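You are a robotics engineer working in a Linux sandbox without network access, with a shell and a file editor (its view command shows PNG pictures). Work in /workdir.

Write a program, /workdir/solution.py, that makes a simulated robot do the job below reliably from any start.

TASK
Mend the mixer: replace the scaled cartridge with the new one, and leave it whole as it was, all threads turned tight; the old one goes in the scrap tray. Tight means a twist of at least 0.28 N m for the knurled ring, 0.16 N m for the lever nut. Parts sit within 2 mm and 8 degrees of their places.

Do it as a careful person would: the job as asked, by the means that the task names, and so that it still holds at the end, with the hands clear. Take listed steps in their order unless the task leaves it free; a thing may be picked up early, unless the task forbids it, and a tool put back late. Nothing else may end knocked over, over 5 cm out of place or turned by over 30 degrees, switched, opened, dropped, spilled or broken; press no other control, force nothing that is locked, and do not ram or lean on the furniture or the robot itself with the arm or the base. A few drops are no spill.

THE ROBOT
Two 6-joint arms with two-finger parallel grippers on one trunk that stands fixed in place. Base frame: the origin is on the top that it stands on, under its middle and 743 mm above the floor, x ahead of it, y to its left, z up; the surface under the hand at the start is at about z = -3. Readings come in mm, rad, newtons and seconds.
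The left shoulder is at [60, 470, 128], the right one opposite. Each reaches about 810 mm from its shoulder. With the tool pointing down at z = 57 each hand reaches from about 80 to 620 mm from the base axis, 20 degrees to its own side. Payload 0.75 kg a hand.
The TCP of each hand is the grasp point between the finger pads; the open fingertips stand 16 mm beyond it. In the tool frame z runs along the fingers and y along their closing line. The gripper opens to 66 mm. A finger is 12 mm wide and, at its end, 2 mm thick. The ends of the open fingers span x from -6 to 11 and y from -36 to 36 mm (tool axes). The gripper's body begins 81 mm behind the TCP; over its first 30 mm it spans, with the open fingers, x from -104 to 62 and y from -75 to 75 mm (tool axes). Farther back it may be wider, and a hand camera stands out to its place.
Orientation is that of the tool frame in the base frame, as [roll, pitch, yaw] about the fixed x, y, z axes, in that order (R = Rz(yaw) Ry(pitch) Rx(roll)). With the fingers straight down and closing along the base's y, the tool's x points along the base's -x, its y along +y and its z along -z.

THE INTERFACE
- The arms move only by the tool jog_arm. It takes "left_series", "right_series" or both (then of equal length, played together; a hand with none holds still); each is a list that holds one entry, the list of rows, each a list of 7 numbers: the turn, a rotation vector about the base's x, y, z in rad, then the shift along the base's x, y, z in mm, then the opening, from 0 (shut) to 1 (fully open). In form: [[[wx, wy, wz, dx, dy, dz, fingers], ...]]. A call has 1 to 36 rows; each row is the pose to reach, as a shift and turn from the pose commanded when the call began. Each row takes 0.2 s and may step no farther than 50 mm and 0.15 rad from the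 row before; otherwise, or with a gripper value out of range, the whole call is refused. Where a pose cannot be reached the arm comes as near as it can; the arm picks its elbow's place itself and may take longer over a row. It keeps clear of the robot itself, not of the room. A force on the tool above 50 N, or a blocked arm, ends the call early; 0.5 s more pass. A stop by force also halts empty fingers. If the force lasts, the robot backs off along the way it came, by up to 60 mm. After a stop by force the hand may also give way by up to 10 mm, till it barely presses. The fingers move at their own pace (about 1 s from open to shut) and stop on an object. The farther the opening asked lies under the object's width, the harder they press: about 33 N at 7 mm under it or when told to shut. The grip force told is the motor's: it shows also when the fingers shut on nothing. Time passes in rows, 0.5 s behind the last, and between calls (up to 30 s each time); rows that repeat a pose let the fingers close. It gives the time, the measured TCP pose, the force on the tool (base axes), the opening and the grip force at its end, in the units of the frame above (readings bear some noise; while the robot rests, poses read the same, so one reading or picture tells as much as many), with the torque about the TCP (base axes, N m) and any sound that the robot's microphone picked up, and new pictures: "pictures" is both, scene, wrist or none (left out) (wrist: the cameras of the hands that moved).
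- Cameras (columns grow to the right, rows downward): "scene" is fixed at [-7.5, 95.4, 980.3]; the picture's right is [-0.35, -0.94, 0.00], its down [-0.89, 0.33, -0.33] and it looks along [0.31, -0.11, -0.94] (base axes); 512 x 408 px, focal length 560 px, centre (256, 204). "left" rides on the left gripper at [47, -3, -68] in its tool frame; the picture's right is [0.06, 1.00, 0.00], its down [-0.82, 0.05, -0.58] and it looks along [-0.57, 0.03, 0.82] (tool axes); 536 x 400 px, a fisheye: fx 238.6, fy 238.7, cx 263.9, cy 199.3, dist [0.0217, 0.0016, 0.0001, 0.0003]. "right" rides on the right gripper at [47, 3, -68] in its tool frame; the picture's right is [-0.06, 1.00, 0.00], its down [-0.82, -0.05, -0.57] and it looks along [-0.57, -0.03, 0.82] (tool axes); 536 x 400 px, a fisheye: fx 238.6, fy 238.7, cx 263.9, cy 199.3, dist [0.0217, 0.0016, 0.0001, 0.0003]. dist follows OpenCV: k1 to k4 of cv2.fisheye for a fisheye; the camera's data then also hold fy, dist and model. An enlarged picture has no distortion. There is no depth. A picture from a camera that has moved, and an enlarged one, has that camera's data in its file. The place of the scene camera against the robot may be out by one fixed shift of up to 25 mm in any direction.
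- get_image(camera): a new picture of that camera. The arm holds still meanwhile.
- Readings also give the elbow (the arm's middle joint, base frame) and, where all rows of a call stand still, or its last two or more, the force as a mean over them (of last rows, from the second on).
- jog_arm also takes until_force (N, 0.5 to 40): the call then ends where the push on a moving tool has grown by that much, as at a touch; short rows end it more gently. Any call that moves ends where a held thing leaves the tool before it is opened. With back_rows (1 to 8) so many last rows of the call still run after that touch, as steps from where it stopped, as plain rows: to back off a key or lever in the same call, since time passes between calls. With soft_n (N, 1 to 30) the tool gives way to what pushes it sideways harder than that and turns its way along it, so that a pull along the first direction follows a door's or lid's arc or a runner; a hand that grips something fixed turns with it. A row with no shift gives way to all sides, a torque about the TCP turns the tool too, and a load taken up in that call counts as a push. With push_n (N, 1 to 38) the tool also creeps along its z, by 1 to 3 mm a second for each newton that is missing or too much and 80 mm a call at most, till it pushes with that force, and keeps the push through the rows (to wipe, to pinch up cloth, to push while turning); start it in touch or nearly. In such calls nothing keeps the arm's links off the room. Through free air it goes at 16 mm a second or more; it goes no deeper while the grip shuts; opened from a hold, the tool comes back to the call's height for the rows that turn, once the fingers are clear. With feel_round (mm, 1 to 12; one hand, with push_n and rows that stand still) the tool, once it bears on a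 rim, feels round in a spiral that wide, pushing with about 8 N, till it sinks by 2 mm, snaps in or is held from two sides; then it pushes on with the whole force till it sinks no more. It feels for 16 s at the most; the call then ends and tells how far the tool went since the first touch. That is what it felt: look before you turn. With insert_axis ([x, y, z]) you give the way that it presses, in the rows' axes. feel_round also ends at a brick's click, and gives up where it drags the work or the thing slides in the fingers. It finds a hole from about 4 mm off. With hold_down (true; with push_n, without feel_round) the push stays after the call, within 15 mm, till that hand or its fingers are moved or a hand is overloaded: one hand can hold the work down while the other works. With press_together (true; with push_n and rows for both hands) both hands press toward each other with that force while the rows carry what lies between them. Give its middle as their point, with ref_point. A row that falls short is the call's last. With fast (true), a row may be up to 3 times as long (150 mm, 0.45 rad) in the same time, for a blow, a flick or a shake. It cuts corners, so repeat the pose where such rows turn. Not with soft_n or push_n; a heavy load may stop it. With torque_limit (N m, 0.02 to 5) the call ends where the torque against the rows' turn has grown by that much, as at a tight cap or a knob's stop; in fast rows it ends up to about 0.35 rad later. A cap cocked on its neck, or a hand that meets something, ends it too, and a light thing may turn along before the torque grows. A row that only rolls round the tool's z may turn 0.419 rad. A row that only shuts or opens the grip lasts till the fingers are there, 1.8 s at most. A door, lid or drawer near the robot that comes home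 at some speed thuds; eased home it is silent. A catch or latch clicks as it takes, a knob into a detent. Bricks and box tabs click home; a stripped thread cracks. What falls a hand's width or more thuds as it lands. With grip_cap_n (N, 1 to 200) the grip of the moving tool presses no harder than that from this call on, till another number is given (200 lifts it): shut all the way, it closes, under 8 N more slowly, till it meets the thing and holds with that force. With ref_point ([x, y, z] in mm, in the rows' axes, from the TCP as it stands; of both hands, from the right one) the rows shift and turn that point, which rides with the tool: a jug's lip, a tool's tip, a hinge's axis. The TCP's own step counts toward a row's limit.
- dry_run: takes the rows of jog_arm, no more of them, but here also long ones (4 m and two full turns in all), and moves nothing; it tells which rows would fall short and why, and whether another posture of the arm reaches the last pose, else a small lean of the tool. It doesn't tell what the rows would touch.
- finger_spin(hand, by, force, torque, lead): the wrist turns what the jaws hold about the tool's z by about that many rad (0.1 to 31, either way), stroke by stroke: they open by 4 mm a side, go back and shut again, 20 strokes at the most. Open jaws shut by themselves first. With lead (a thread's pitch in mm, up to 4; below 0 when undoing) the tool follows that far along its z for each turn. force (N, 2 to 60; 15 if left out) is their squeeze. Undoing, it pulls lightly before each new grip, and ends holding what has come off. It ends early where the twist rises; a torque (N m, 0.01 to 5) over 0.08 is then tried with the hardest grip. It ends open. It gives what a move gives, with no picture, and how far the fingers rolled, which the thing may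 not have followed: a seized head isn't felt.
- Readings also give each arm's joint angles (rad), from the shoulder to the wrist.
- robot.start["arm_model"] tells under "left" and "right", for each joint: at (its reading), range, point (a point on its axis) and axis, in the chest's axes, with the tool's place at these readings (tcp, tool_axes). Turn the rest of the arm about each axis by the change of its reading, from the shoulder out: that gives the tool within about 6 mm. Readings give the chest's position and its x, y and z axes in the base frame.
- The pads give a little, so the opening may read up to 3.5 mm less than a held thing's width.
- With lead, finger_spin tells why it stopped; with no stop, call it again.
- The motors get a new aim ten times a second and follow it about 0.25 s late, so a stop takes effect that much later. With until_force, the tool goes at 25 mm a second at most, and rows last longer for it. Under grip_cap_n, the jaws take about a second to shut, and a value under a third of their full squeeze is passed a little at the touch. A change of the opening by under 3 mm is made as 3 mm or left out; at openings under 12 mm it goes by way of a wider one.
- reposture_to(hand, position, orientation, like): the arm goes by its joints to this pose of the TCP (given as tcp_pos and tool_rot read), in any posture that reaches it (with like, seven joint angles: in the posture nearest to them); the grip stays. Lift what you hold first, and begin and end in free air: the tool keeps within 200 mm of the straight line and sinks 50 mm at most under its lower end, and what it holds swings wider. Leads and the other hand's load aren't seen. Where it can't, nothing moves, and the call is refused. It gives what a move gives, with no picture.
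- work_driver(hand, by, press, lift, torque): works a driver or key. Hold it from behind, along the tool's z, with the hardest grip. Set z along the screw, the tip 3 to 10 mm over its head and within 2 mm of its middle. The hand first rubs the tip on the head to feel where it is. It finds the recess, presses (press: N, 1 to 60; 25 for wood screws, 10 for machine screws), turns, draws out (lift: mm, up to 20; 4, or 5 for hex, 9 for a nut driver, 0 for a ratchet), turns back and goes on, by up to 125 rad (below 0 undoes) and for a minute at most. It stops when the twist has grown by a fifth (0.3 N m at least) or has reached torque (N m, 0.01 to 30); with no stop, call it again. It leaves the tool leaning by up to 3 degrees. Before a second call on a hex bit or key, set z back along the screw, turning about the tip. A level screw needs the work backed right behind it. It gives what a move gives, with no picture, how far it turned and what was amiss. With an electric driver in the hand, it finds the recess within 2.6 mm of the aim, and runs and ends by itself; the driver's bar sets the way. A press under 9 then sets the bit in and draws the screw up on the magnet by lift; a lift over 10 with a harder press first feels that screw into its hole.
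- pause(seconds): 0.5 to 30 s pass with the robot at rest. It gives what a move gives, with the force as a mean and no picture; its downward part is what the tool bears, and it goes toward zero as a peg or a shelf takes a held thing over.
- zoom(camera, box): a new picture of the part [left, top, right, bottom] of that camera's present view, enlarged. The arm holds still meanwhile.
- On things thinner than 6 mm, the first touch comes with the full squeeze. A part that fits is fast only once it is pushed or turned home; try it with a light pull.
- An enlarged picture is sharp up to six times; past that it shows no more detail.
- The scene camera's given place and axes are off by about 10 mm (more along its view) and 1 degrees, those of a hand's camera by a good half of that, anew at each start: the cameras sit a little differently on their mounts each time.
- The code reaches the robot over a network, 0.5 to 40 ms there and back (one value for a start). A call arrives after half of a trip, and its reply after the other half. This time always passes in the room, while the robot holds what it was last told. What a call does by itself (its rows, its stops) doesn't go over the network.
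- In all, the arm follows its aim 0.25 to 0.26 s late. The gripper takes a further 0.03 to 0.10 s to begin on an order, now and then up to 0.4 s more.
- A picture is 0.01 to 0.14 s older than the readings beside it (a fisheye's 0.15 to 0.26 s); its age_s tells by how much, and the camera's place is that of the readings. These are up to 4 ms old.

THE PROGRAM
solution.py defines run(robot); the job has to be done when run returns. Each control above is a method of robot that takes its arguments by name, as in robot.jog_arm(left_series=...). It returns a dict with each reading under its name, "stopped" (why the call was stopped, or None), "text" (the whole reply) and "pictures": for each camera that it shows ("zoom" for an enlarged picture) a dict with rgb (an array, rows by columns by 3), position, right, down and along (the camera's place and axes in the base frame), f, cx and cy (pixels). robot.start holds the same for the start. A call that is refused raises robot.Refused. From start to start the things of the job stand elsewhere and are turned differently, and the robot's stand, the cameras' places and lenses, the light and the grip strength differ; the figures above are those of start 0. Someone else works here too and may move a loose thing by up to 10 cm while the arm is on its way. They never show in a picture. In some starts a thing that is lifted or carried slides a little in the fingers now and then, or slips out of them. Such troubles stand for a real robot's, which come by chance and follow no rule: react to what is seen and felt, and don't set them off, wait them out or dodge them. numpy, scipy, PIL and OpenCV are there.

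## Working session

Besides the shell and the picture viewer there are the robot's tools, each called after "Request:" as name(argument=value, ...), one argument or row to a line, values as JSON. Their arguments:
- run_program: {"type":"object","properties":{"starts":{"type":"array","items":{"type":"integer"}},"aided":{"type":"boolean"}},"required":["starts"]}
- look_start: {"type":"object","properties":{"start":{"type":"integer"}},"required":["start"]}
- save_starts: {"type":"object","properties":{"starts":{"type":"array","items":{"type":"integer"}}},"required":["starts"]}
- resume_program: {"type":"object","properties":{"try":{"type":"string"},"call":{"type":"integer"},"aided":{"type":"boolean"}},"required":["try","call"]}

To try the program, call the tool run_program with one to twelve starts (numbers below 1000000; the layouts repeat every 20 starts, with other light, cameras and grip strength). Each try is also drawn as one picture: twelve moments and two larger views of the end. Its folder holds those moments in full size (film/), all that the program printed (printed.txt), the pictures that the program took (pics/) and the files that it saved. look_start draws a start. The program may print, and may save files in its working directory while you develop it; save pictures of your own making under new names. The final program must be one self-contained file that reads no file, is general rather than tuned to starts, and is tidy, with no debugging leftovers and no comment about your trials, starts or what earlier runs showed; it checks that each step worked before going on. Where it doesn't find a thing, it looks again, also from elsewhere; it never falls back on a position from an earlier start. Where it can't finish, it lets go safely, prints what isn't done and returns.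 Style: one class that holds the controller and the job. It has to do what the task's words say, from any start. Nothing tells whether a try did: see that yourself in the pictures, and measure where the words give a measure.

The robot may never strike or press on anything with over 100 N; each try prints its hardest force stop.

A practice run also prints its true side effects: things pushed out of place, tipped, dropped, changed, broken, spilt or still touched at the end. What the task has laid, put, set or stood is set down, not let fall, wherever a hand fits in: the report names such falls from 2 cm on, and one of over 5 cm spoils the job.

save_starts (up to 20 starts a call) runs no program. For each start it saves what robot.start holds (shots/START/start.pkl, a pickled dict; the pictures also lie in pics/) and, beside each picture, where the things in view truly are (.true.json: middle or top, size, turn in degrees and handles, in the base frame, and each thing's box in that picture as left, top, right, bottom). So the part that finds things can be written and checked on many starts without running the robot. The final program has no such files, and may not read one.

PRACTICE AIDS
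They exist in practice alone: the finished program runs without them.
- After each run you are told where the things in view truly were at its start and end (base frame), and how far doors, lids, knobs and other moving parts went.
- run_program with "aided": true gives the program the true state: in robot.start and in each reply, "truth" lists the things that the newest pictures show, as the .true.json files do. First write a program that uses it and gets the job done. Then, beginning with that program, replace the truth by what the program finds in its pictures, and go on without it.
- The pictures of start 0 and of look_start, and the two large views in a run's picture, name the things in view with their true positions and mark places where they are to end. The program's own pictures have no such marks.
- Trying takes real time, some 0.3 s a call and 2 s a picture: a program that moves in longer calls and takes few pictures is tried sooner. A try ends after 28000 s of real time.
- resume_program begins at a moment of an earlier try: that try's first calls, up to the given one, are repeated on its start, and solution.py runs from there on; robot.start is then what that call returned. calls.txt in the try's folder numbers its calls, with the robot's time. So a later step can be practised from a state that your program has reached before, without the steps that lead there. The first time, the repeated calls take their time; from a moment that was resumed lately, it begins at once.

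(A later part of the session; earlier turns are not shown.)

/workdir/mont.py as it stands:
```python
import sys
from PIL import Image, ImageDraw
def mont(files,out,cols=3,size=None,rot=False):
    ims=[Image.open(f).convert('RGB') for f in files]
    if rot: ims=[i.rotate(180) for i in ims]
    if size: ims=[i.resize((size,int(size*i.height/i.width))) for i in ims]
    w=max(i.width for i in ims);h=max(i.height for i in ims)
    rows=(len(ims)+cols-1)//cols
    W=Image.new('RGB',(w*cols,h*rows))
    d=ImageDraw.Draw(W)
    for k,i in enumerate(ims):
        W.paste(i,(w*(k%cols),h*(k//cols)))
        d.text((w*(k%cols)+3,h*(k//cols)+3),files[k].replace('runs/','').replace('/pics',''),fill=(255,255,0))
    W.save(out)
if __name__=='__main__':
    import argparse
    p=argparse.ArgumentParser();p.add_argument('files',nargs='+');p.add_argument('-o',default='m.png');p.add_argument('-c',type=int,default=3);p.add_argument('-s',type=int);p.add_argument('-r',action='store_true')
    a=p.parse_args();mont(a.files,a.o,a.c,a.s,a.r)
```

View /workdir/m.png

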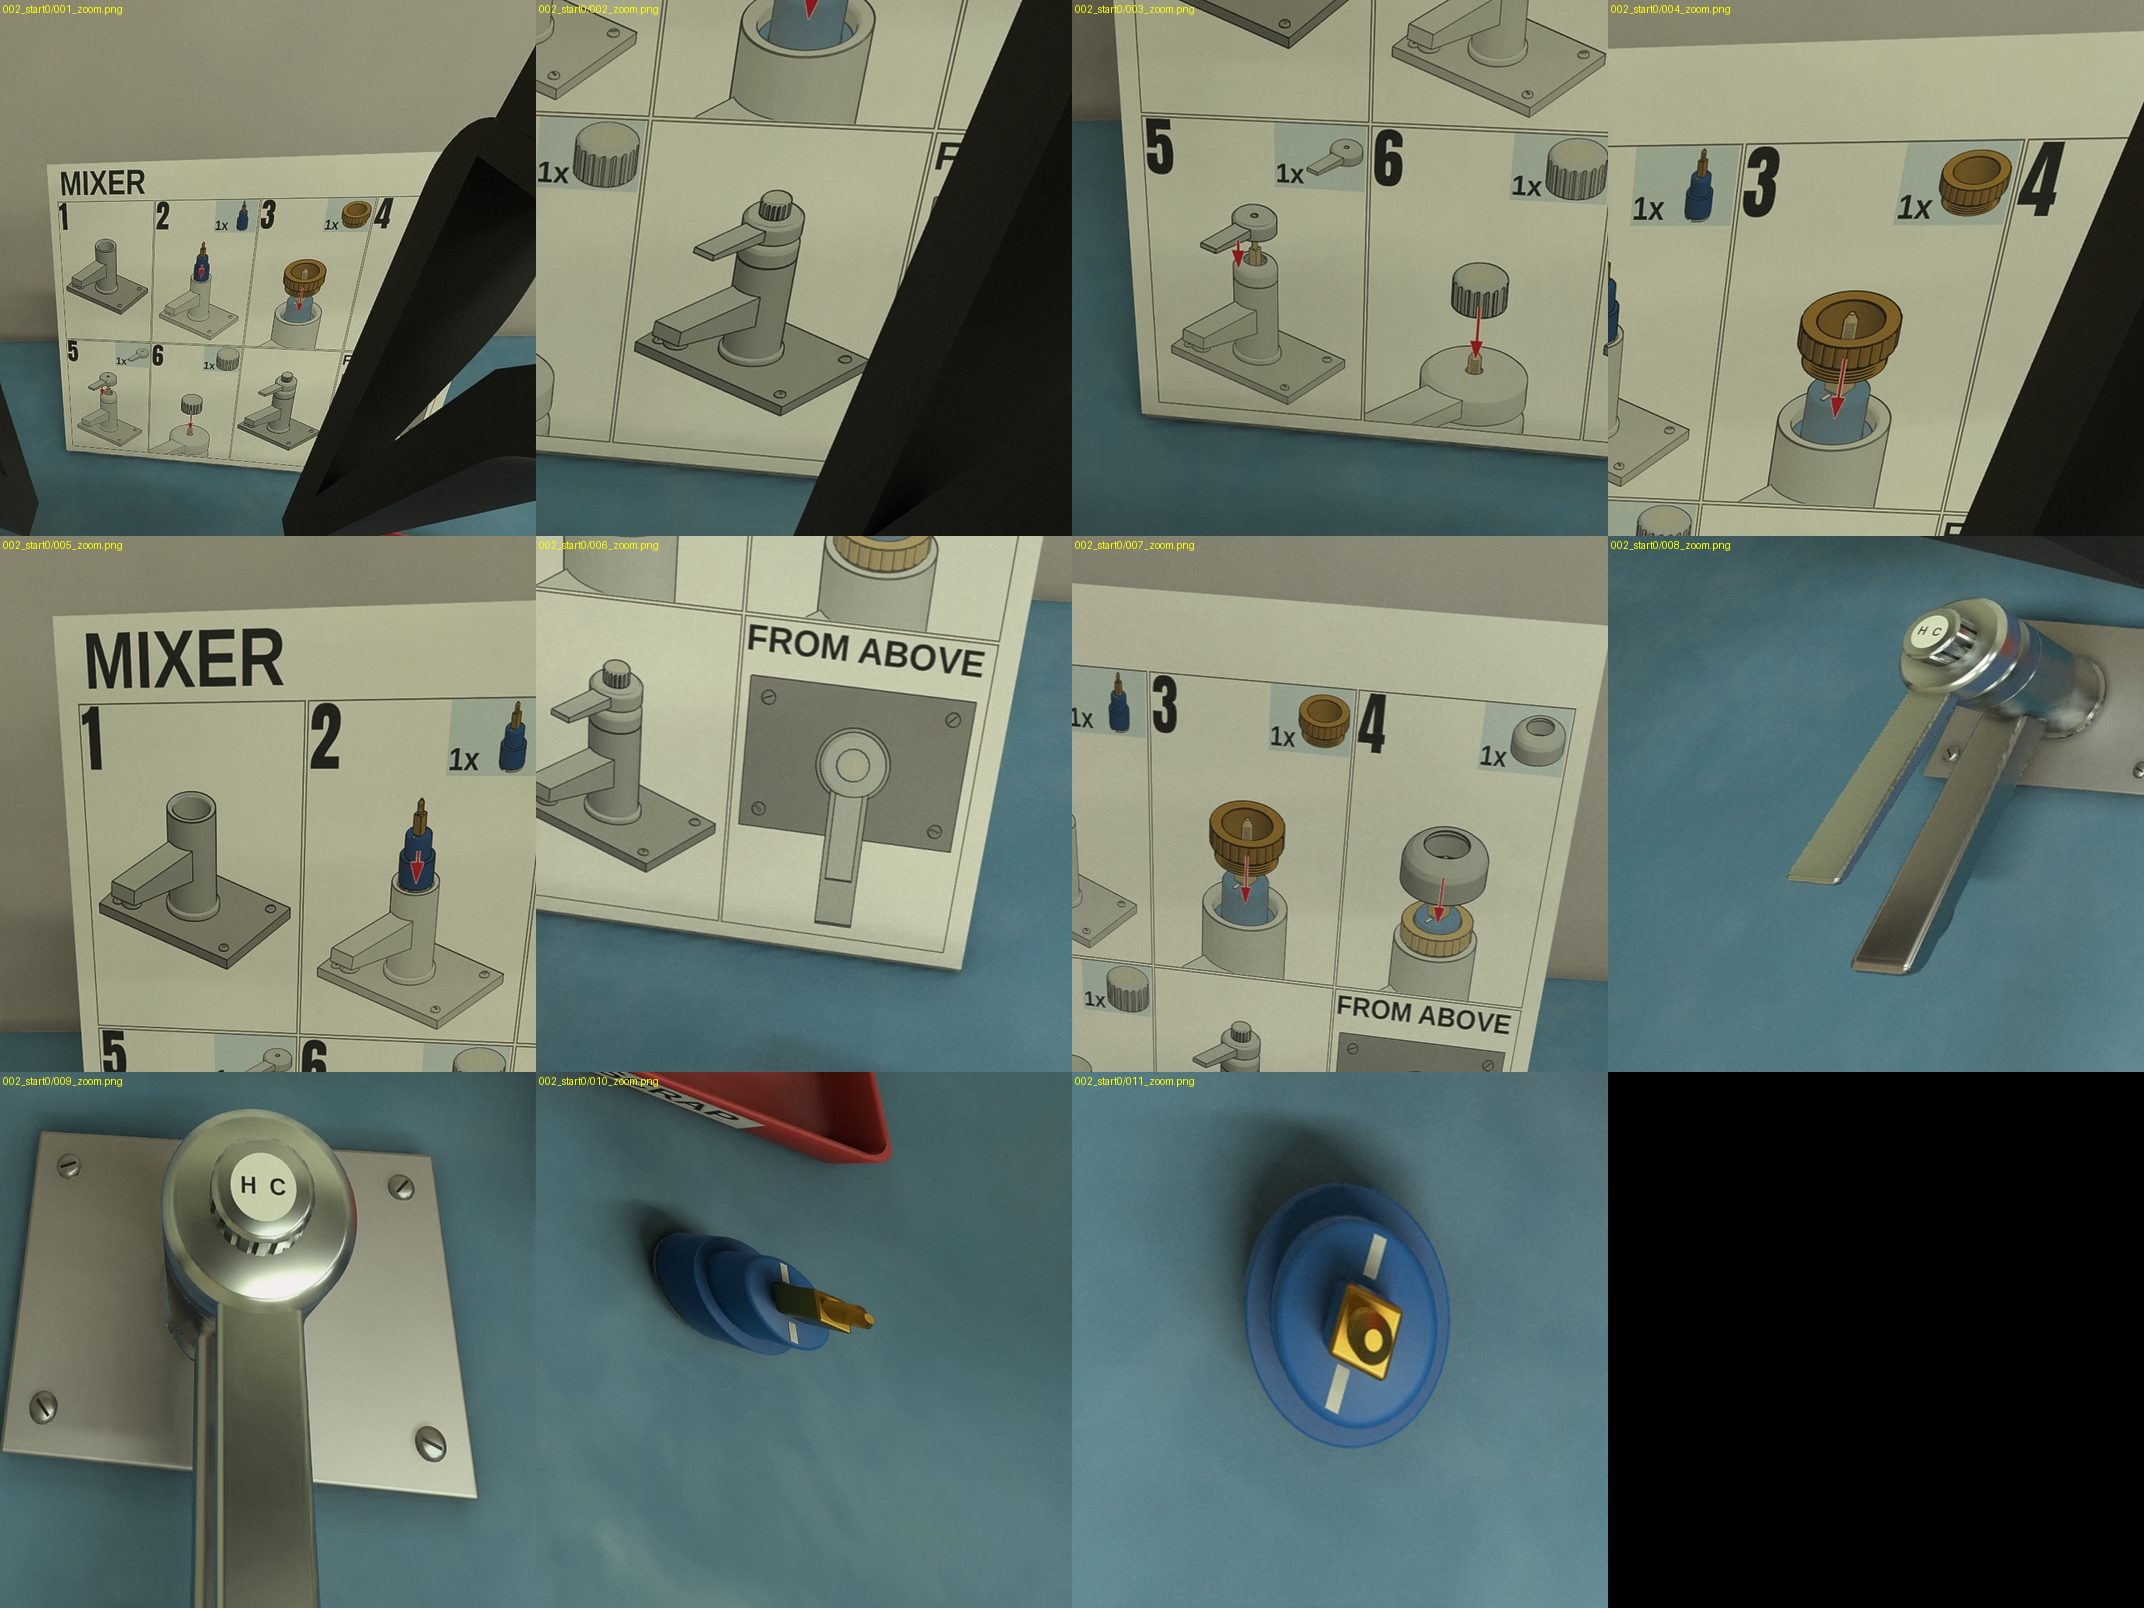

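```bash
cd /workdir; cat > solution.py <<'E'
import numpy as np, os, pickle, sys
from scipy.spatial.transform import Rotation as Rot
def pose(r,h): return np.array(r[h+'_tcp_pos']), Rot.from_euler('xyz',r[h+'_tool_rot'])
def run(robot):
    print(os.getcwd(), os.listdir('.'), os.path.exists('/workdir/mont.py'))
    print([a for a in dir(robot) if not a.startswith('_')])
    r=robot.start
    print(r['truth'])
    h='left'
    def jog(dp,w=(0,0,0),g=1,n=None,hold=0,**k):
        nonlocal r
        dp=np.array(dp,float);w=np.array(w,float)
        n=n or max(1,int(np.ceil(max(np.linalg.norm(dp)/25,np.linalg.norm(w)/0.12))))
        rows=[[*(w*(i+1)/n),*(dp*(i+1)/n),g] for i in range(n)]
        rows+= [rows[-1]]*hold
        p0,R0=pose(r,h)
        r=robot.jog_arm(**{h+'_series':[rows]},**k)
        p,R=pose(r,h)
        print('jog',dp,w.round(3),'got',(p-p0).round(1),np.degrees((R*R0.inv()).as_rotvec()).round(2),'F',r[h+'_ft_force'],r[h+'_torque'],'t',r['time_s'],r['stopped'])
    jog([0,-20,-70],pictures='both')
    print(r['text']); print(list(r.keys()))
    r2=robot.pause(seconds=1); print(r2['text'])
    for d in ([1,0,0],[1,0,0],[1,0,0],[1,0,0],[1,0,0],[1,0,0],[-1,0,0],[-1,0,0],[-1,0,0],[-1,0,0],[-1,0,0],[-1,0,0],[-1,0,0],[-1,0,0],[-1,0,0],[-1,0,0]):
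        jog(d)
    for d in [[0,1,0]]*8+[[0,-1,0]]*8+[[0,0,1]]*8+[[0,0,-1]]*8:
        jog(d)
    for i in range(4): jog([0,0,0],[0.01,0,0])
    for i in range(4): jog([0,0,0],[-0.01,0,0])
    for i in range(4): jog([0,0,0],[0,0.01,0])
    for i in range(4): jog([0,0,0],[0,-0.01,0])
    for i in range(4): jog([0,0,0],[0,0,0.01])
    for i in range(4): jog([0,0,0],[0,0,-0.01])
    jog([0,0,-30],pictures='wrist')
    jog([0,0,0],[0,0,1.57],pictures='wrist')
    jog([0,0,0],[0,0,-1.57],pictures='wrist')
    jog([0,0,0],[0,0,-1.57],pictures='wrist')
    jog([0,0,0],[0,0,-1.57],pictures='wrist')
    print(r['text'])
    jog([0,0,0],g=0.5,pictures='wrist')
    jog([0,0,0],g=0.,pictures='wrist')
    print(r['text'])
E
```

```text
(no output)
```

Request:
run_program(
  starts=[0],
  aided=true,
)

```text
start 0: the program ran to its end; ended at 70 s after 81 calls; force stops 0; side effects: none; picture: runs/003_start0/film.png
truly, at the start (base frame, mm): new cartridge middle [203.0, -136.0, 41.0], turned -110.0 degrees; mixer lever middle [250.0, 59.0, 138.0], turned -93.0 degrees; dome cover middle [282.0, 57.0, 116.0], turned -93.0 degrees; lever nut middle [282.0, 57.0, 151.0], turned -93.0 degrees; scrap tray top [331.0, -168.0, 1.0], turned -111.0 degrees; scrap tray middle [331.0, -168.0, 12.0], turned -111.0 degrees; leaflet middle [606.0, 2.0, 130.0], turned -98.0 degrees
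truly, at the end (base frame, mm): new cartridge middle [203.0, -136.0, 41.0], turned -110.0 degrees; mixer lever middle [250.0, 59.0, 138.0], turned -93.0 degrees; dome cover middle [282.0, 57.0, 116.0], turned -93.0 degrees; lever nut middle [282.0, 57.0, 151.0], turned -93.0 degrees; scrap tray top [331.0, -168.0, 1.0], turned -111.0 degrees; scrap tray middle [331.0, -168.0, 12.0], turned -111.0 degrees; leaflet middle [606.0, 2.0, 130.0], turned -98.0 degrees
.06 -0.29] F [0.9, -1.3, -1.3] [-0.08, -0.07, 0.01] t 53.4 None
jog [  0.   0. -30.] [0. 0. 0.] got [ -0.1  -0.4 -29.3] [ 0.    0.   -0.11] F [5.1, -10.5, 3.5] [0.13, 0.02, 0.01] t 54.3 None
jog [0. 0. 0.] [0.   0.   1.57] got [-1.1  1.2 -0.4] [ 1.69 -2.97 89.06] F [0.3, -0.2, -3.0] [-0.08, -0.07, -0.04] t 57.6 None
jog [0. 0. 0.] [ 0.    0.   -1.57] got [ 0.2 -0.3  0.1] [ -1.37   3.02 -89.12] F [3.6, -6.3, 1.1] [0.17, 0.06, 0.0] t 60.9 None
jog [0. 0. 0.] [ 0.    0.   -1.57] got [-1.3 -0.5 -0.1] [ -1.8    3.07 -90.16] F [1.5, -2.3, -2.0] [-0.08, -0.05, -0.01] t 64.2 None
jog [0. 0. 0.] [ 0.    0.   -1.57] got [0.6 1.  0.4] [ -1.39   2.66 -89.76] F [-1.5, 2.7, -4.0] [-0.17, -0.03, 0.0] t 67.6 None
time_s: 67.6
left_tcp_pos: [271.9, 61.5, 190.7]
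left_tool_rot: [-3.107, 0.017, 0.0]
left_ft_force: [-1.5, 2.7, -4.0]
left_torque: [-0.17, -0.03, 0.0]
left_finger_gap: 65.9
left_grip_force: 0.1
left_joint angles: [1.093, 0.386, 0.0, 1.164, 0.0, 1.632, -2.049]
left_elbow: [137.1, 321.0, 384.3]
right_tcp_pos: [263.8, -115.8, 298.3]
right_tool_rot: [-3.129, -0.007, -3.138]
right_ft_force: [-2.0, -2.5, -1.7]
right_torque: [0.14, -0.14, -0.02]
right_finger_gap: 65.9
right_grip_force: 0.0
right_joint angles: [1.049, 0.229, 0.0, 1.033, 0.0, 1.894, 1.045]
right_elbow: [123.0, -361.1, 407.0]
left joints allow a turn about the tool's z of: [0.873, -5.061]
chest position: [-0.0, 0.1, 128.0]
chest axes: [[1.0, 0.0, 0.0], [0.0, 1.0, 0.0], [0.0, 0.0, 1.0]]
jog [0. 0. 0.] [0. 0. 0.] got [ 0.  -0.1  0. ] [0. 0. 0.] F [1.3, -2.3, -0.4] [0.09, 0.06, -0.01] t 68.7 None
jog [0. 0. 0.] [0. 0. 0.] got [0. 0. 0.] [0. 0. 0.] F [2.5, -5.0, 2.0] [0.17, 0.07, -0.01] t 69.8 None
time_s: 69.8
left_tcp_pos: [271.9, 61.4, 190.7]
left_tool_rot: [-3.107, 0.017, 0.0]
left_ft_force: [2.5, -5.0, 2.0]
left_mean force: [2.35, -5.11, 0.75]
left_torque: [0.17, 0.07, -0.01]
left_finger_gap: 0.0
left_grip_force: 25.9
left_joint angles: [1.093, 0.386, 0.0, 1.162, 0.0, 1.632, -2.051]
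left_elbow: [137.1, 321.0, 384.3]
right_tcp_pos: [263.8, -115.8, 298.4]
right_tool_rot: [-3.129, -0.007, -3.138]
right_ft_force: [-1.1, -2.3, -1.9]
right_mean force: [-1.48, -2.34, -2.05]
right_torque: [0.11, -0.14, -0.03]
right_finger_gap: 65.9
right_grip_force: 0.0
right_joint angles: [1.049, 0.229, 0.0, 1.033, 0.0, 1.894, 1.045]
right_elbow: [123.0, -361.1, 407.0]
left joints allow a turn about the tool's z of: [0.873, -5.061]
chest position: [-0.0, 0.1, 128.0]
chest axes: [[1.0, 0.0, 0.0], [0.0, 1.0, 0.0], [0.0, 0.0, 1.0]]
```

```bash
cd /workdir; cat runs/003*/printed.txt | cut -c1-400; ls runs/003*/pics
```

```text
/workdir/runs/003_start0 ['.link', 'solution.py', 'printed.txt', 'pics'] True
['Refused', 'start']
[{'name': 'new cartridge', 'centre': [203.0, -136.0, 41.0], 'size': [35.0, 35.0, 87.0], 'yaw': -110.0, 'tilt': 0, 'foot_top_z': [-3.0, 84.0]}, {'name': 'mixer lever', 'centre': [250.0, 59.0, 138.0], 'size': [48.0, 113.0, 22.0], 'yaw': -93.0, 'tilt': 0, 'foot_top_z': [127.0, 149.0]}, {'name': 'dome cover', 'centre': [282.0, 57.0, 116.0], 'size': [48.0, 48.0, 21.0], 'yaw': -93.0, 'tilt': 0, 'foot_to
jog [  0. -20. -70.] [0. 0. 0.] got [  1.8 -19.4 -75. ] [ 0.4   0.17 -0.18] F [4.9, -10.2, 3.7] [0.15, 0.03, -0.01] t 1.1 None
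time_s: 1.1
left_tcp_pos: [278.9, 60.4, 222.8]
left_tool_rot: [3.119, -0.012, 3.134]
left_ft_force: [4.9, -10.2, 3.7]
left_torque: [0.15, 0.03, -0.01]
left_finger_gap: 65.9
left_grip_force: 0.1
left_joint angles: [1.08, 0.405, 0.0, 1.026, 0.002, 1.738, 1.072]
left_elbow: [142.1, 317.9, 380.0]
right_tcp_pos: [263.8, -115.8, 298.3]
right_tool_rot: [-3.129, -0.007, -3.138]
right_ft_force: [-2.1, -2.8, -2.9]
right_torque: [0.1, -0.14, -0.03]
right_finger_gap: 65.9
right_grip_force: 0.2
right_joint angles: [1.049, 0.229, 0.0, 1.033, 0.0, 1.894, 1.045]
right_elbow: [123.0, -361.1, 407.0]
left joints allow a turn about the tool's z of: [4.014, -1.92]
chest position: [-0.0, 0.1, 128.0]
chest axes: [[1.0, 0.0, 0.0], [0.0, 1.0, 0.0], [0.0, 0.0, 1.0]]
['stopped', 'text', 'time_s', 'left_tcp_pos', 'left_tool_rot', 'left_ft_force', 'left_torque', 'left_finger_gap', 'left_grip_force', 'left_joint angles', 'left_elbow', 'right_tcp_pos', 'right_tool_rot', 'right_ft_force', 'right_torque', 'right_finger_gap', 'right_grip_force', 'right_joint angles', 'right_elbow', "left joints allow a turn about the tool's z of", 'chest position', 'chest axes', 'tru
time_s: 2.6
left_tcp_pos: [278.9, 60.3, 222.2]
left_tool_rot: [3.119, -0.012, 3.134]
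left_ft_force: [5.2, -9.9, 4.4]
left_mean force: [5.43, -10.04, 4.28]
left_torque: [0.19, 0.02, 0.01]
left_finger_gap: 65.9
left_grip_force: 0.1
left_joint angles: [1.08, 0.405, 0.0, 1.028, 0.002, 1.737, 1.072]
left_elbow: [142.1, 317.9, 380.0]
right_tcp_pos: [263.8, -115.8, 298.3]
right_tool_rot: [-3.129, -0.007, -3.138]
right_ft_force: [-1.8, -3.2, -2.1]
right_mean force: [-1.58, -2.2, -2.38]
right_torque: [0.1, -0.12, -0.02]
right_finger_gap: 65.9
right_grip_force: 0.0
right_joint angles: [1.049, 0.229, 0.0, 1.033, 0.0, 1.894, 1.045]
right_elbow: [123.0, -361.1, 407.0]
chest position: [-0.0, 0.1, 128.0]
chest axes: [[1.0, 0.0, 0.0], [0.0, 1.0, 0.0], [0.0, 0.0, 1.0]]
jog [1. 0. 0.] [0. 0. 0.] got [ 0.  -0.1 -0.6] [0. 0. 0.] F [5.7, -9.1, 3.9] [0.19, 0.05, 0.0] t 3.4 None
jog [1. 0. 0.] [0. 0. 0.] got [0. 0. 0.] [0. 0. 0.] F [2.9, -4.6, 0.0] [0.04, -0.03, 0.03] t 4.0 None
jog [1. 0. 0.] [0. 0. 0.] got [0.1 0.  0. ] [0. 0. 0.] F [1.0, -3.4, -0.2] [0.05, -0.02, 0.01] t 4.8 None
jog [1. 0. 0.] [0. 0. 0.] got [ 0.3  0.2 -0.1] [-0.   -0.    0.11] F [-1.1, 0.7, -2.5] [-0.03, -0.06, 0.0] t 5.5 None
jog [1. 0. 0.] [0. 0. 0.] got [0.3 0.2 0. ] [0. 0. 0.] F [-0.5, 0.4, -2.3] [-0.02, -0.1, 0.02] t 6.2 None
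jog [1. 0. 0.] [0. 0. 0.] got [1.6 0.4 0.5] [-0.11  0.    0.  ] F [-2.5, 4.2, -3.2] [-0.12, -0.14, 0.03] t 6.9 None
jog [-1.  0.  0.] [0. 0. 0.] got [0. 0. 0.] [0. 0. 0.] F [0.2, -1.7, -0.9] [0.04, -0.05, 0.03] t 7.6 None
jog [-1.  0.  0.] [0. 0. 0.] got [0. 0. 0.] [0. 0. 0.] F [3.2, -4.0, 1.6] [0.13, 0.01, -0.01] t 8.3 None
jog [-1.  0.  0.] [0. 0. 0.] got [-0.1 -0.1  0. ] [0. 0. 0.] F [3.2, -5.7, 3.1] [0.13, -0.01, 0.01] t 9.0 None
jog [-1.  0.  0.] [0. 0. 0.] got [-0.9 -0.3  0. ] [0. 0. 0.] F [5.6, -9.4, 4.6] [0.2, 0.04, 0.05] t 9.7 None
jog [-1.  0.  0.] [0. 0. 0.] got [-0.3  0.1 -1.4] [ 0.23  0.11 -0.  ] F [5.3, -10.8, 4.7] [0.2, 0.02, 0.01] t 10.4 None
jog [-1.  0.  0.] [0. 0. 0.] got [-1.7 -1.  -0.3] [0. 0. 0.] F [4.8, -10.2, 3.7] [0.14, 0.02, 0.01] t 11.1 None
jog [-1.  0.  0.] [0. 0. 0.] got [-0.2  0.   0. ] [0. 0. 0.] F [5.6, -11.2, 4.2] [0.1, 0.03, -0.01] t 11.8 None
jog [-1.  0.  0.] [0. 0. 0.] got [-1.2  0.2 -0.2] [0. 0. 0.] F [6.1, -11.5, 4.0] [0.18, 0.09, -0.01] t 12.5 None
jog [-1.  0.  0.] [0. 0. 0.] got [-1.3  0.2 -0.5] [0. 0. 0.] F [5.9, -10.6, 3.9] [0.23, 0.06, -0.02] t 13.2 None
jog [-1.  0.  0.] [0. 0. 0.] got [-0.3 -0.1 -0.1] [ 0.11 -0.   -0.  ] F [5.4, -8.2, 1.7] [0.05, -0.01, -0.02] t 13.9 None
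jog [0. 1. 0.] [0. 0. 0.] got [-0.3  0.6  0.6] [-0.11  0.    0.  ] F [6.2, -10.4, 3.3] [0.14, 0.04, -0.01] t 14.6 None
jog [0. 1. 0.] [0. 0. 0.] got [-0.7  0.9 -0.8] [ 0.11 -0.   -0.  ] F [6.4, -11.0, 4.1] [0.17, 0.07, -0.02] t 15.3 None
jog [0. 1. 0.] [0. 0. 0.] got [-0.2  0.8  0.8] [0. 0. 0.] F [5.3, -10.7, 3.6] [0.23, 0.07, -0.02] t 16.0 None
jog [0. 1. 0.] [0. 0. 0.] got [-0.5  0.5 -0.2] [-0.11  0.    0.  ] F [5.4, -11.8, 3.3] [0.19, 0.05, 0.02] t 16.7 None
jog [0. 1. 0.] [0. 0. 0.] got [-0.4  1.   0.2] [0. 0. 0.] F [5.9, -9.9, 4.2] [0.16, 0.06, -0.01] t 17.4 None
jog [0. 1. 0.] [0. 0. 0.] got [-0.6  0.9  0.5] [0. 0. 0.] F [5.0, -11.0, 4.1] [0.18, 0.04, 0.0] t 18.1 None
jog [0. 1. 0.] [0. 0. 0.] got [0.3 0.9 0. ] [0. 0. 0.] F [5.4, -10.9, 3.9] [0.18, 0.06, 0.01] t 18.8 None
jog [0. 1. 0.] [0. 0. 0.] got [0.1 1.  0.1] [ 0.11 -0.   -0.  ] F [5.7, -10.0, 4.3] [0.19, 0.07, 0.01] t 19.5 None
jog [ 0. -1.  0.] [0. 0. 0.] got [ 0.   0.  -0.1] [0. 0. 0.] F [2.6, -7.8, 2.8] [0.11, 0.01, 0.0] t 20.2 None
jog [ 0. -1.  0.] [0. 0. 0.] got [0. 0. 0.] [0. 0. 0.] F [2.2, -3.5, -0.5] [0.05, -0.03, -0.02] t 20.9 None
jog [ 0. -1.  0.] [0. 0. 0.] got [0.  0.1 0. ] [0. 0. 0.] F [0.8, -0.6, -1.7] [0.0, -0.1, 0.03] t 21.6 None
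jog [ 0. -1.  0.] [0. 0. 0.] got [ 0.1 -0.1  0.2] [-0.11  0.    0.  ] F [-1.2, 3.5, -3.5] [-0.07, -0.1, 0.0] t 22.3 None
jog [ 0. -1.  0.] [0. 0. 0.] got [ 0.3 -0.7  1.5] [-0.23 -0.11  0.06] F [-1.6, 3.5, -3.2] [-0.09, -0.05, -0.01] t 23.0 None
jog [ 0. -1.  0.] [0. 0. 0.] got [-0.3 -0.9  4.2] [-0.4  -0.17  0.  ] F [-4.0, 7.6, -4.1] [-0.17, -0.12, 0.03] t 23.7 None
jog [ 0. -1.  0.] [0. 0. 0.] got [-0.1 -0.1  0.4] [-0.   -0.11  0.  ] F [-3.5, 8.2, -4.6] [-0.16, -0.16, -0.05] t 24.4 None
jog [ 0. -1.  0.] [0. 0. 0.] got [-0.2 -0.9  1.3] [-0.06  0.   -0.11] F [-3.9, 8.4, -4.1] [-0.17, -0.14, 0.0] t 25.1 None
jog [0. 0. 1.] [0. 0. 0.] got [ 0.5 -0.9  0.7] [0. 0. 0.] F [-4.0, 8.8, -4.8] [-0.19, -0.13, 0.0] t 25.8 None
jog [0. 0. 1.] [0. 0. 0.] got [0.1 0.1 1.2] [0. 0. 0.] F [-4.2, 8.6, -4.7] [-0.16, -0.13, 0.0] t 26.5 None
jog [0. 0. 1.] [0. 0. 0.] got [-0.1  0.   1.3] [0. 0. 0.] F [-4.9, 8.8, -4.2] [-0.12, -0.13, 0.0] t 27.2 None
jog [0. 0. 1.] [0. 0. 0.] got [-0.2  0.2  0.7] [0. 0. 0.] F [-3.8, 8.0, -5.0] [-0.12, -0.13, 0.0] t 27.9 None
jog [0. 0. 1.] [0. 0. 0.] got [0.  0.3 1. ] [0. 0. 0.] F [-4.3, 7.8, -4.8] [-0.16, -0.1, 0.03] t 28.6 None
jog [0. 0. 1.] [0. 0. 0.] got [-0.2  0.1  1. ] [0. 0. 0.] F [-4.0, 8.2, -4.2] [-0.16, -0.12, 0.01] t 29.3 None
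jog [0. 0. 1.] [0. 0. 0.] got [-0.1 -0.1  1. ] [0. 0. 0.] F [-3.8, 9.2, -5.4] [-0.13, -0.12, 0.01] t 30.0 None
jog [0. 0. 1.] [0. 0. 0.] got [0.1 0.2 0.8] [0. 0. 0.] F [-4.3, 9.0, -5.3] [-0.14, -0.11, -0.02] t 30.7 None
jog [ 0.  0. -1.] [0. 0. 0.] got [-0.5 -0.7 -0.8] [ 0.06  0.11 -0.  ] F [-4.3, 8.9, -4.7] [-0.01, -0.09, 0.0] t 31.4 None
jog [ 0.  0. -1.] [0. 0. 0.] got [0. 0. 0.] [0. 0. 0.] F [-1.7, 2.4, -0.3] [0.18, 0.0, -0.01] t 32.1 None
jog [ 0.  0. -1.] [0. 0. 0.] got [ 0.4 -0.7  0. ] [-0.17 -0.11  0.  ] F [0.1, -0.7, 1.6] [0.22, 0.04, 0.03] t 32.8 None
jog [ 0.  0. -1.] [0. 0. 0.] got [ 0.2 -0.5 -0.1] [-0.12 -0.11  0.  ] F [1.1, -3.0, 3.9] [0.16, 0.06, 0.02] t 33.5 None
jog [ 0.  0. -1.] [0. 0. 0.] got [ 0.1 -0.1 -1.5] [0. 0. 0.] F [1.9, -3.0, 3.9] [0.19, 0.05, 0.02] t 34.2 None
jog [ 0.  0. -1.] [0. 0. 0.] got [0. 0. 0.] [0. 0. 0.] F [-0.3, 0.4, 2.8] [0.18, 0.07, 0.02] t 35.0 None
jog [ 0.  0. -1.] [0. 0. 0.] got [ 0.2 -0.4 -0.5] [-0.11  0.    0.  ] F [0.9, -2.4, 3.5] [0.23, 0.04, -0.01] t 35.6 None
jog [ 0.  0. -1.] [0. 0. 0.] got [ 0.1  0.3 -2. ] [ 0.23 -0.   -0.  ] F [2.3, -2.9, 3.7] [0.17, 0.03, 0.0] t 36.4 None
jog [0. 0. 0.] [0.01 0.   0.  ] got [0. 0. 0.] [-0.   -0.17 -0.06] F [-0.6, 0.7, 1.1] [-0.19, -0.06, 0.0] t 37.1 None
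jog [0. 0. 0.] [0.01 0.   0.  ] got [-0.6  1.2 -2.9] [1.38 0.33 0.05] F [-3.5, 9.5, -4.7] [-0.19, -0.04, -0.02] t 37.8 None
jog [0. 0. 0.] [0.01 0.   0.  ] got [-0.6 -0.5 -0.1] [ 0.63  0.11 -0.01] F [-4.1, 8.2, -4.4] [-0.17, -0.05, -0.05] t 38.6 None
jog [0. 0. 0.] [0.01 0.   0.  ] got [0.3 0.2 0. ] [ 0.11 -0.17 -0.12] F [-1.1, 3.5, -2.0] [-0.01, 0.05, -0.02] t 39.3 None
jog [0. 0. 0.] [-0.01  0.    0.  ] got [ 0.2 -1.  -0.2] [-0.23 -0.06  0.  ] F [2.7, -4.4, 3.3] [0.19, 0.03, -0.03] t 40.1 None
jog [0. 0. 0.] [-0.01  0.    0.  ] got [-0.1 -1.8 -2.2] [-0.52  0.06  0.  ] F [2.6, -6.6, 4.1] [0.17, 0.02, 0.02] t 40.8 None
jog [0. 0. 0.] [-0.01  0.    0.  ] got [-0.3  0.1 -1. ] [ 0.12  0.11 -0.  ] F [3.7, -7.9, 3.8] [0.21, 0.03, -0.02] t 41.5 None
jog [0. 0. 0.] [-0.01  0.    0.  ] got [ 0.5 -1.2 -4.4] [-0.4   0.06  0.  ] F [5.5, -10.3, 3.6] [0.17, 0.03, 0.02] t 42.2 None
jog [0. 0. 0.] [0.   0.01 0.  ] got [-0.8 -0.3 -0.2] [-0.28  0.52  0.12] F [1.8, -3.0, -0.4] [-0.16, -0.14, 0.02] t 42.9 None
jog [0. 0. 0.] [0.   0.01 0.  ] got [-0.7  1.7  0.7] [ 0.18  0.92 -0.12] F [-2.5, 2.9, -4.6] [-0.14, -0.15, 0.03] t 43.6 None
jog [0. 0. 0.] [0.   0.01 0.  ] got [0.3 0.8 0.6] [-0.05  0.29  0.  ] F [-2.6, 3.8, -4.8] [-0.14, -0.12, 0.02] t 44.3 None
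jog [0. 0. 0.] [0.   0.01 0.  ] got [-0.5  0.   0.4] [-0.23  0.4   0.01] F [-2.8, 3.9, -4.5] [-0.14, -0.11, 0.02] t 45.0 None
jog [0. 0. 0.] [ 0.   -0.01  0.  ] got [0.3 0.2 0. ] [ 0.11 -0.12 -0.01] F [-0.5, 1.7, -2.7] [-0.08, -0.01, 0.0] t 45.7 None
jog [0. 0. 0.] [ 0.   -0.01  0.  ] got [2.  0.  0.3] [ 0.05 -0.46  0.11] F [1.2, -3.0, 0.4] [0.14, 0.13, -0.04] t 46.4 None
jog [0. 0. 0.] [ 0.   -0.01  0.  ] got [-0.7 -1.3 -0.2] [ 0.05 -0.52 -0.12] F [4.4, -7.1, 3.5] [0.14, 0.15, -0.03] t 47.1 None
jog [0. 0. 0.] [ 0.   -0.01  0.  ] got [ 1.   0.2 -1.7] [ 0.05 -0.52 -0.  ] F [5.6, -11.5, 4.8] [0.14, 0.14, -0.05] t 47.8 None
jog [0. 0. 0.] [0.   0.   0.01] got [0.2 0.1 0. ] [-0.   -0.11  0.47] F [3.0, -4.2, 1.3] [-0.16, -0.05, -0.03] t 48.5 None
jog [0. 0. 0.] [0.   0.   0.01] got [-0.2 -0.1 -0.3] [0.06 0.06 0.63] F [5.7, -11.3, 2.9] [0.21, 0.05, -0.01] t 49.2 None
jog [0. 0. 0.] [0.   0.   0.01] got [ 0.2  0.1 -0.1] [-0.06 -0.12  0.52] F [3.1, -5.3, 0.3] [-0.16, -0.04, -0.02] t 49.9 None
jog [0. 0. 0.] [0.   0.   0.01] got [-0.1 -0.1  0. ] [ 0.   -0.    0.74] F [3.8, -8.6, 2.3] [0.18, 0.04, 0.02] t 50.6 None
jog [0. 0. 0.] [ 0.    0.   -0.01] got [ 0.1 -0.3 -0.3] [-0.    0.   -0.29] F [6.4, -11.4, 4.7] [0.21, 0.03, 0.04] t 51.3 None
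jog [0. 0. 0.] [ 0.    0.   -0.01] got [0.  0.7 0. ] [ 0.23  0.01 -0.18] F [1.3, -2.9, -1.1] [-0.13, -0.04, 0.04] t 52.0 None
jog [0. 0. 0.] [ 0.    0.   -0.01] got [-0.1  0.  -0.1] [-0.11 -0.   -0.91] F [0.8, -0.4, -1.9] [-0.1, -0.08, 0.03] t 52.7 None
jog [0. 0. 0.] [ 0.    0.   -0.01] got [-0.1 -0.1  0.1] [-0.    0.06 -0.29] F [0.9, -1.3, -1.3] [-0.08, -0.07, 0.01] t 53.4 None
jog [  0.   0. -30.] [0. 0. 0.] got [ -0.1  -0.4 -29.3] [ 0.    0.   -0.11] F [5.1, -10.5, 3.5] [0.13, 0.02, 0.01] t 54.3 None
jog [0. 0. 0.] [0.   0.   1.57] got [-1.1  1.2 -0.4] [ 1.69 -2.97 89.06] F [0.3, -0.2, -3.0] [-0.08, -0.07, -0.04] t 57.6 None
jog [0. 0. 0.] [ 0.    0.   -1.57] got [ 0.2 -0.3  0.1] [ -1.37   3.02 -89.12] F [3.6, -6.3, 1.1] [0.17, 0.06, 0.0] t 60.9 None
jog [0. 0. 0.] [ 0.    0.   -1.57] got [-1.3 -0.5 -0.1] [ -1.8    3.07 -90.16] F [1.5, -2.3, -2.0] [-0.08, -0.05, -0.01] t 64.2 None
jog [0. 0. 0.] [ 0.    0.   -1.57] got [0.6 1.  0.4] [ -1.39   2.66 -89.76] F [-1.5, 2.7, -4.0] [-0.17, -0.03, 0.0] t 67.6 None
time_s: 67.6
left_tcp_pos: [271.9, 61.5, 190.7]
left_tool_rot: [-3.107, 0.017, 0.0]
left_ft_force: [-1.5, 2.7, -4.0]
left_torque: [-0.17, -0.03, 0.0]
left_finger_gap: 65.9
left_grip_force: 0.1
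left_joint angles: [1.093, 0.386, 0.0, 1.164, 0.0, 1.632, -2.049]
left_elbow: [137.1, 321.0, 384.3]
right_tcp_pos: [263.8, -115.8, 298.3]
right_tool_rot: [-3.129, -0.007, -3.138]
right_ft_force: [-2.0, -2.5, -1.7]
right_torque: [0.14, -0.14, -0.02]
right_finger_gap: 65.9
right_grip_force: 0.0
right_joint angles: [1.049, 0.229, 0.0, 1.033, 0.0, 1.894, 1.045]
right_elbow: [123.0, -361.1, 407.0]
left joints allow a turn about the tool's z of: [0.873, -5.061]
chest position: [-0.0, 0.1, 128.0]
chest axes: [[1.0, 0.0, 0.0], [0.0, 1.0, 0.0], [0.0, 0.0, 1.0]]
jog [0. 0. 0.] [0. 0. 0.] got [ 0.  -0.1  0. ] [0. 0. 0.] F [1.3, -2.3, -0.4] [0.09, 0.06, -0.01] t 68.7 None
jog [0. 0. 0.] [0. 0. 0.] got [0. 0. 0.] [0. 0. 0.] F [2.5, -5.0, 2.0] [0.17, 0.07, -0.01] t 69.8 None
time_s: 69.8
left_tcp_pos: [271.9, 61.4, 190.7]
left_tool_rot: [-3.107, 0.017, 0.0]
left_ft_force: [2.5, -5.0, 2.0]
left_mean force: [2.35, -5.11, 0.75]
left_torque: [0.17, 0.07, -0.01]
left_finger_gap: 0.0
left_grip_force: 25.9
left_joint angles: [1.093, 0.386, 0.0, 1.162, 0.0, 1.632, -2.051]
left_elbow: [137.1, 321.0, 384.3]
right_tcp_pos: [263.8, -115.8, 298.4]
right_tool_rot: [-3.129, -0.007, -3.138]
right_ft_force: [-1.1, -2.3, -1.9]
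right_mean force: [-1.48, -2.34, -2.05]
right_torque: [0.11, -0.14, -0.03]
right_finger_gap: 65.9
right_grip_force: 0.0
right_joint angles: [1.049, 0.229, 0.0, 1.033, 0.0, 1.894, 1.045]
right_elbow: [123.0, -361.1, 407.0]
left joints allow a turn about the tool's z of: [0.873, -5.061]
chest position: [-0.0, 0.1, 128.0]
chest axes: [[1.0, 0.0, 0.0], [0.0, 1.0, 0.0], [0.0, 0.0, 1.0]]
000_left.json
000_left.png
000_right.json
000_right.png
000_scene.json
000_scene.png
001_left.json
001_left.png
001_scene.json
001_scene.png
084_left.json
084_left.png
085_left.json
085_left.png
087_left.json
087_left.png
088_left.json
088_left.png
090_left.json
090_left.png
091_left.json
091_left.png
092_left.json
092_left.png
```

```bash
cd /workdir; python3 mont.py runs/003*/pics/{001,084,085,088,090,091,092}_left.png runs/003*/pics/001_scene.png -c 4
```

```text
(no output)
```

View /workdir/m.png

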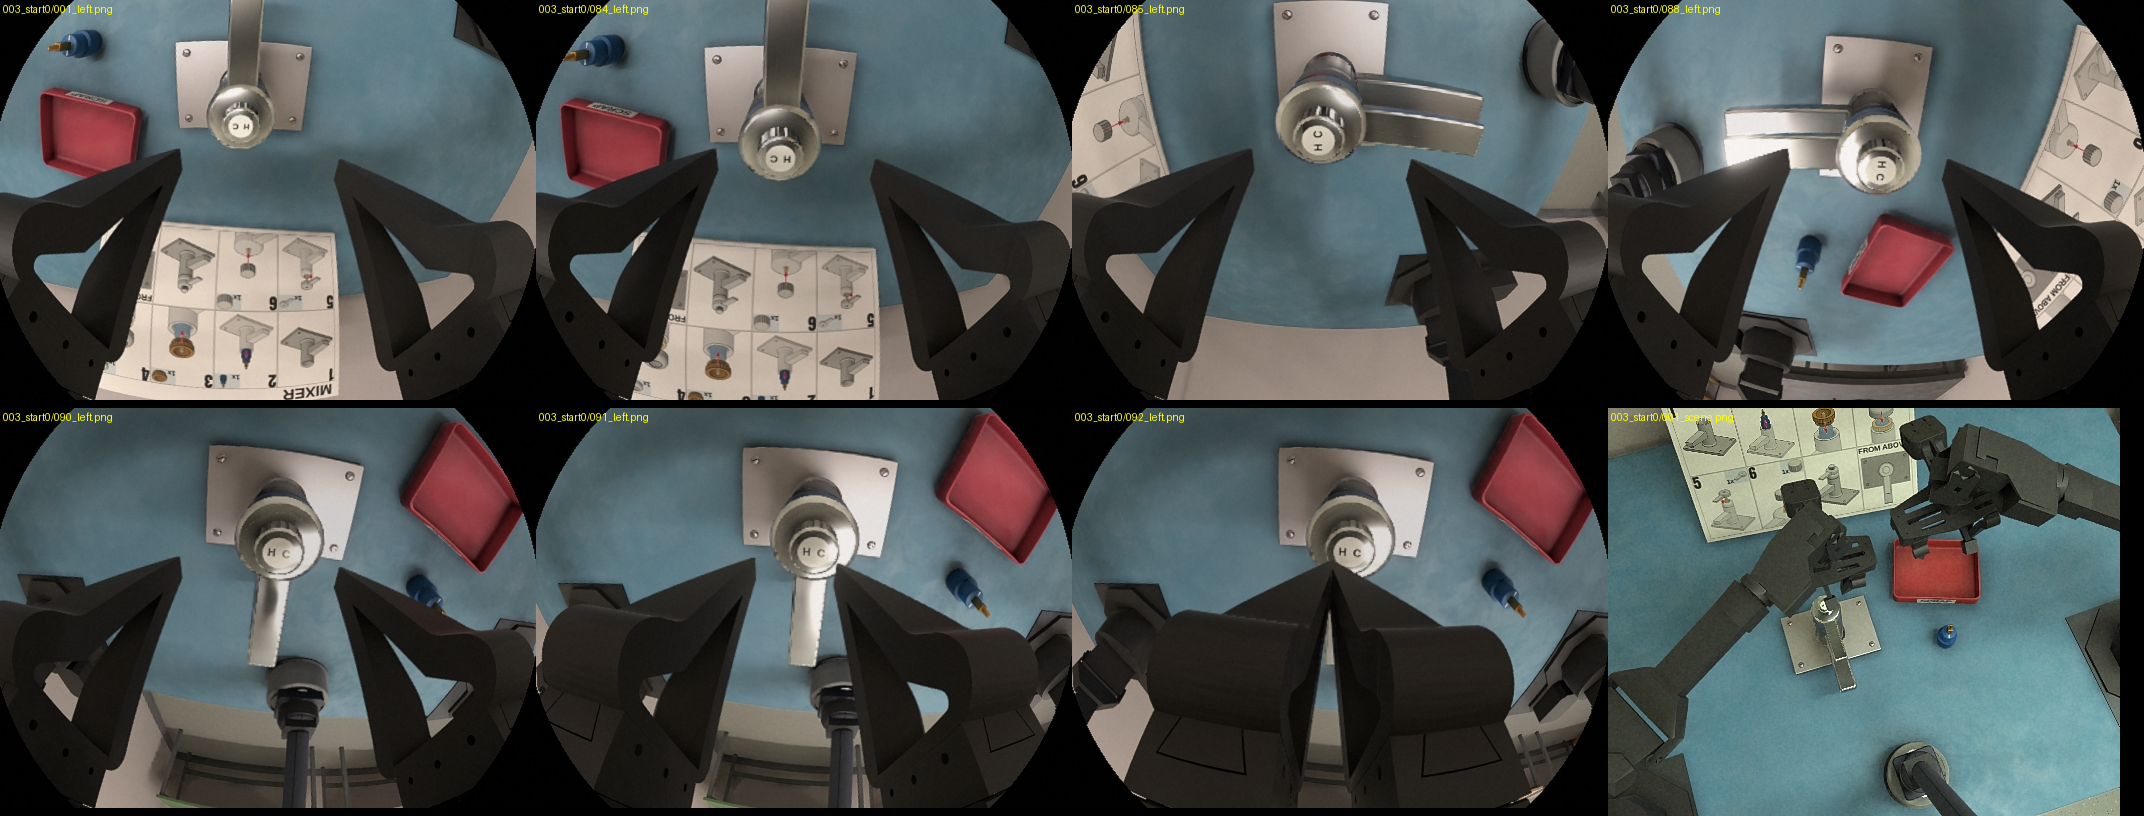

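```bash
mkdir -p /workdir/dev; cd /workdir; cat > dev/base.py <<'E'
import numpy as np, pickle, time
from scipy.spatial.transform import Rotation as Rot
np.set_printoptions(precision=2,suppress=True,linewidth=200)
def Rv(w): return Rot.from_rotvec(w).as_matrix()
def rv(R): return Rot.from_matrix(R).as_rotvec()
def Rz(a): return Rv([0,0,a])
def T(R=np.eye(3),p=(0,0,0)):
    M=np.eye(4);M[:3,:3]=R;M[:3,3]=p;return M
def inv(M): return T(M[:3,:3].T,-M[:3,:3].T@M[:3,3])
def tf(M,P): return np.asarray(P,float)@M[:3,:3].T+M[:3,3]
DOWN=np.diag([-1.,1,-1])
def down(yaw): return Rz(yaw)@DOWN
def campose(pic):
    R=np.array([pic['right'],pic['down'],pic['along']],float).T
    u,s,vt=np.linalg.svd(R)
    return T(u@vt,pic['position'])
def proj(pic,P):
    P=np.asarray(P,float)
    if pic.get('model')=='fisheye':
        r=np.hypot(P[...,0],P[...,1])+1e-9;th=np.arctan2(r,P[...,2]);k=pic['dist'];t2=th*th
        d=th*(1+t2*(k[0]+t2*(k[1]+t2*(k[2]+t2*k[3]))))/r
        return np.stack([pic['f']*P[...,0]*d+pic['cx'],pic['fy']*P[...,1]*d+pic['cy']],-1)
    return np.stack([pic['f']*P[...,0]/P[...,2]+pic['cx'],pic['f']*P[...,1]/P[...,2]+pic['cy']],-1)
def rays(pic,uv):
    uv=np.asarray(uv,float)
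    x=(uv[...,0]-pic['cx'])/pic['f'];y=(uv[...,1]-pic['cy'])/pic.get('fy',pic['f'])
    if pic.get('model')=='fisheye':
        d=np.hypot(x,y)+1e-9;th=d.copy();k=pic['dist']
        for _ in range(6):
            t2=th*th;th=d/(1+t2*(k[0]+t2*(k[1]+t2*(k[2]+t2*k[3]))))
        return np.stack([x/d*np.sin(th),y/d*np.sin(th),np.cos(th)],-1)
    v=np.stack([x,y,np.ones_like(x)],-1);return v/np.linalg.norm(v,axis=-1,keepdims=True)
def tool(r,h): return T(Rot.from_euler('xyz',r[h+'_tool_rot']).as_matrix(),r[h+'_tcp_pos'])
class Dev:
    def __init__(s,robot):
        s.robot=robot;s.r=robot.start;s.g={'left':1.,'right':1.};s.f=open('log.txt','w');s.data=[]
        s.cam={h:{k:v for k,v in robot.start['pictures'][h].items() if k!='rgb'} for h in ('left','right') if h in robot.start.get('pictures',{})}
        s.cmd={h:tool(s.r,h) for h in ('left','right')}
    def log(s,*a): print(*a,file=s.f,flush=True)
    def pose(s,h): return tool(s.r,h)
    def jog(s,h,dp=(0,0,0),w=(0,0,0),g=None,n=None,hold=0,**k):
        if g is not None: s.g[h]=g
        dp=np.array(dp,float);w=np.array(w,float)
        n=n or max(1,int(np.ceil(max(np.linalg.norm(dp)/25,np.linalg.norm(w)/0.14))))
        rows=[[*map(float,w*(i+1)/n),*map(float,dp*(i+1)/n),s.g[h]] for i in range(n)]
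        rows+=[rows[-1]]*hold
        s.r=s.robot.jog_arm(**{h+'_series':[rows]},**k)
        c=s.cmd[h];s.cmd[h]=T(Rv(w)@c[:3,:3],c[:3,3]+dp)
        return s.r
    def goto(s,h,M,**k):
        c=s.cmd[h]
        return s.jog(h,M[:3,3]-c[:3,3],rv(M[:3,:3]@c[:3,:3].T),**k)
    def zoomat(s,h,Pw,pad=8):
        C=s.pose(h)@s.mount(h)
        uv=proj(s.cam[h],tf(inv(C),Pw))
        lo=np.clip(uv.min(0)-pad,0,[530,394]);hi=np.clip(uv.max(0)+pad,lo+6,[536,400])
        r=s.robot.zoom(camera=h,box=[int(lo[0]),int(lo[1]),int(hi[0]),int(hi[1])])
        return r['pictures']['zoom']
    def mount(s,h): return inv(tool(s.robot.start,h))@campose(s.cam[h])
    def rec(s,**k):
        s.data.append(dict(r={a:b for a,b in s.r.items() if a not in('pictures',)},cmd=dict(s.cmd),**k))
    def save(s): pickle.dump(s.data,open('data.pkl','wb'))
    def truth(s,name):
        for t in s.robot.start['truth']:
            if t['name']==name and 'centre' in t: return t
E
cat > solution.py <<'E'
import sys; sys.path.insert(0,'/workdir/dev')
from base import *
def run(robot):
    d=Dev(robot);h='left'
    t=d.truth('dome cover');c=np.array(t['centre']);c[2]=t['foot_top_z'][0]-108
    yaw=np.radians(t['yaw']+90);M=T(Rz(yaw),c)
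    corners=tf(M,[[x,y,8] for x in(-62,62) for y in(-82,82)])
    t0=time.time()
    d.goto(h,T(down(yaw),c+[0,0,215]))
    for P in corners: 
        d.zoomat(h,[P-(P-c)*0.15],22)
    r=robot.zoom(camera=h,box=[100,100,300,200]);print(r['text'],r['pictures']['zoom']['rgb'].shape)
    print(time.time()-t0)
    def shot(tag):
        d.rec(tag=tag,zoom=d.zoomat(h,corners,14),wide=d.r['pictures'][h])
    for a in (0,-45,-90,-135,-180,-225,-180,-90,0,45):
        d.goto(h,T(down(yaw+np.radians(a)),c+[0,0,215]),pictures='wrist',hold=2);shot('spin')
    rng=np.random.default_rng(0)
    for i in range(24):
        p=c+[rng.uniform(-110,30),rng.uniform(-110,130),rng.uniform(200,290)]
        d.goto(h,T(Rv([*rng.uniform(-.15,.15,2),0])@down(yaw+rng.uniform(-.6,.6)),p),pictures='wrist',hold=2);shot('rand')
    for g in (1,0.6,0.3,0):
        d.jog(h,g=g,hold=4,pictures='wrist')
        d.rec(tag='fing',wide=d.r['pictures'][h],zoom=robot.zoom(camera=h,box=[160,120,360,220])['pictures']['zoom'])
    print(time.time()-t0)
    d.save()
E
```

```text
(no output)
```

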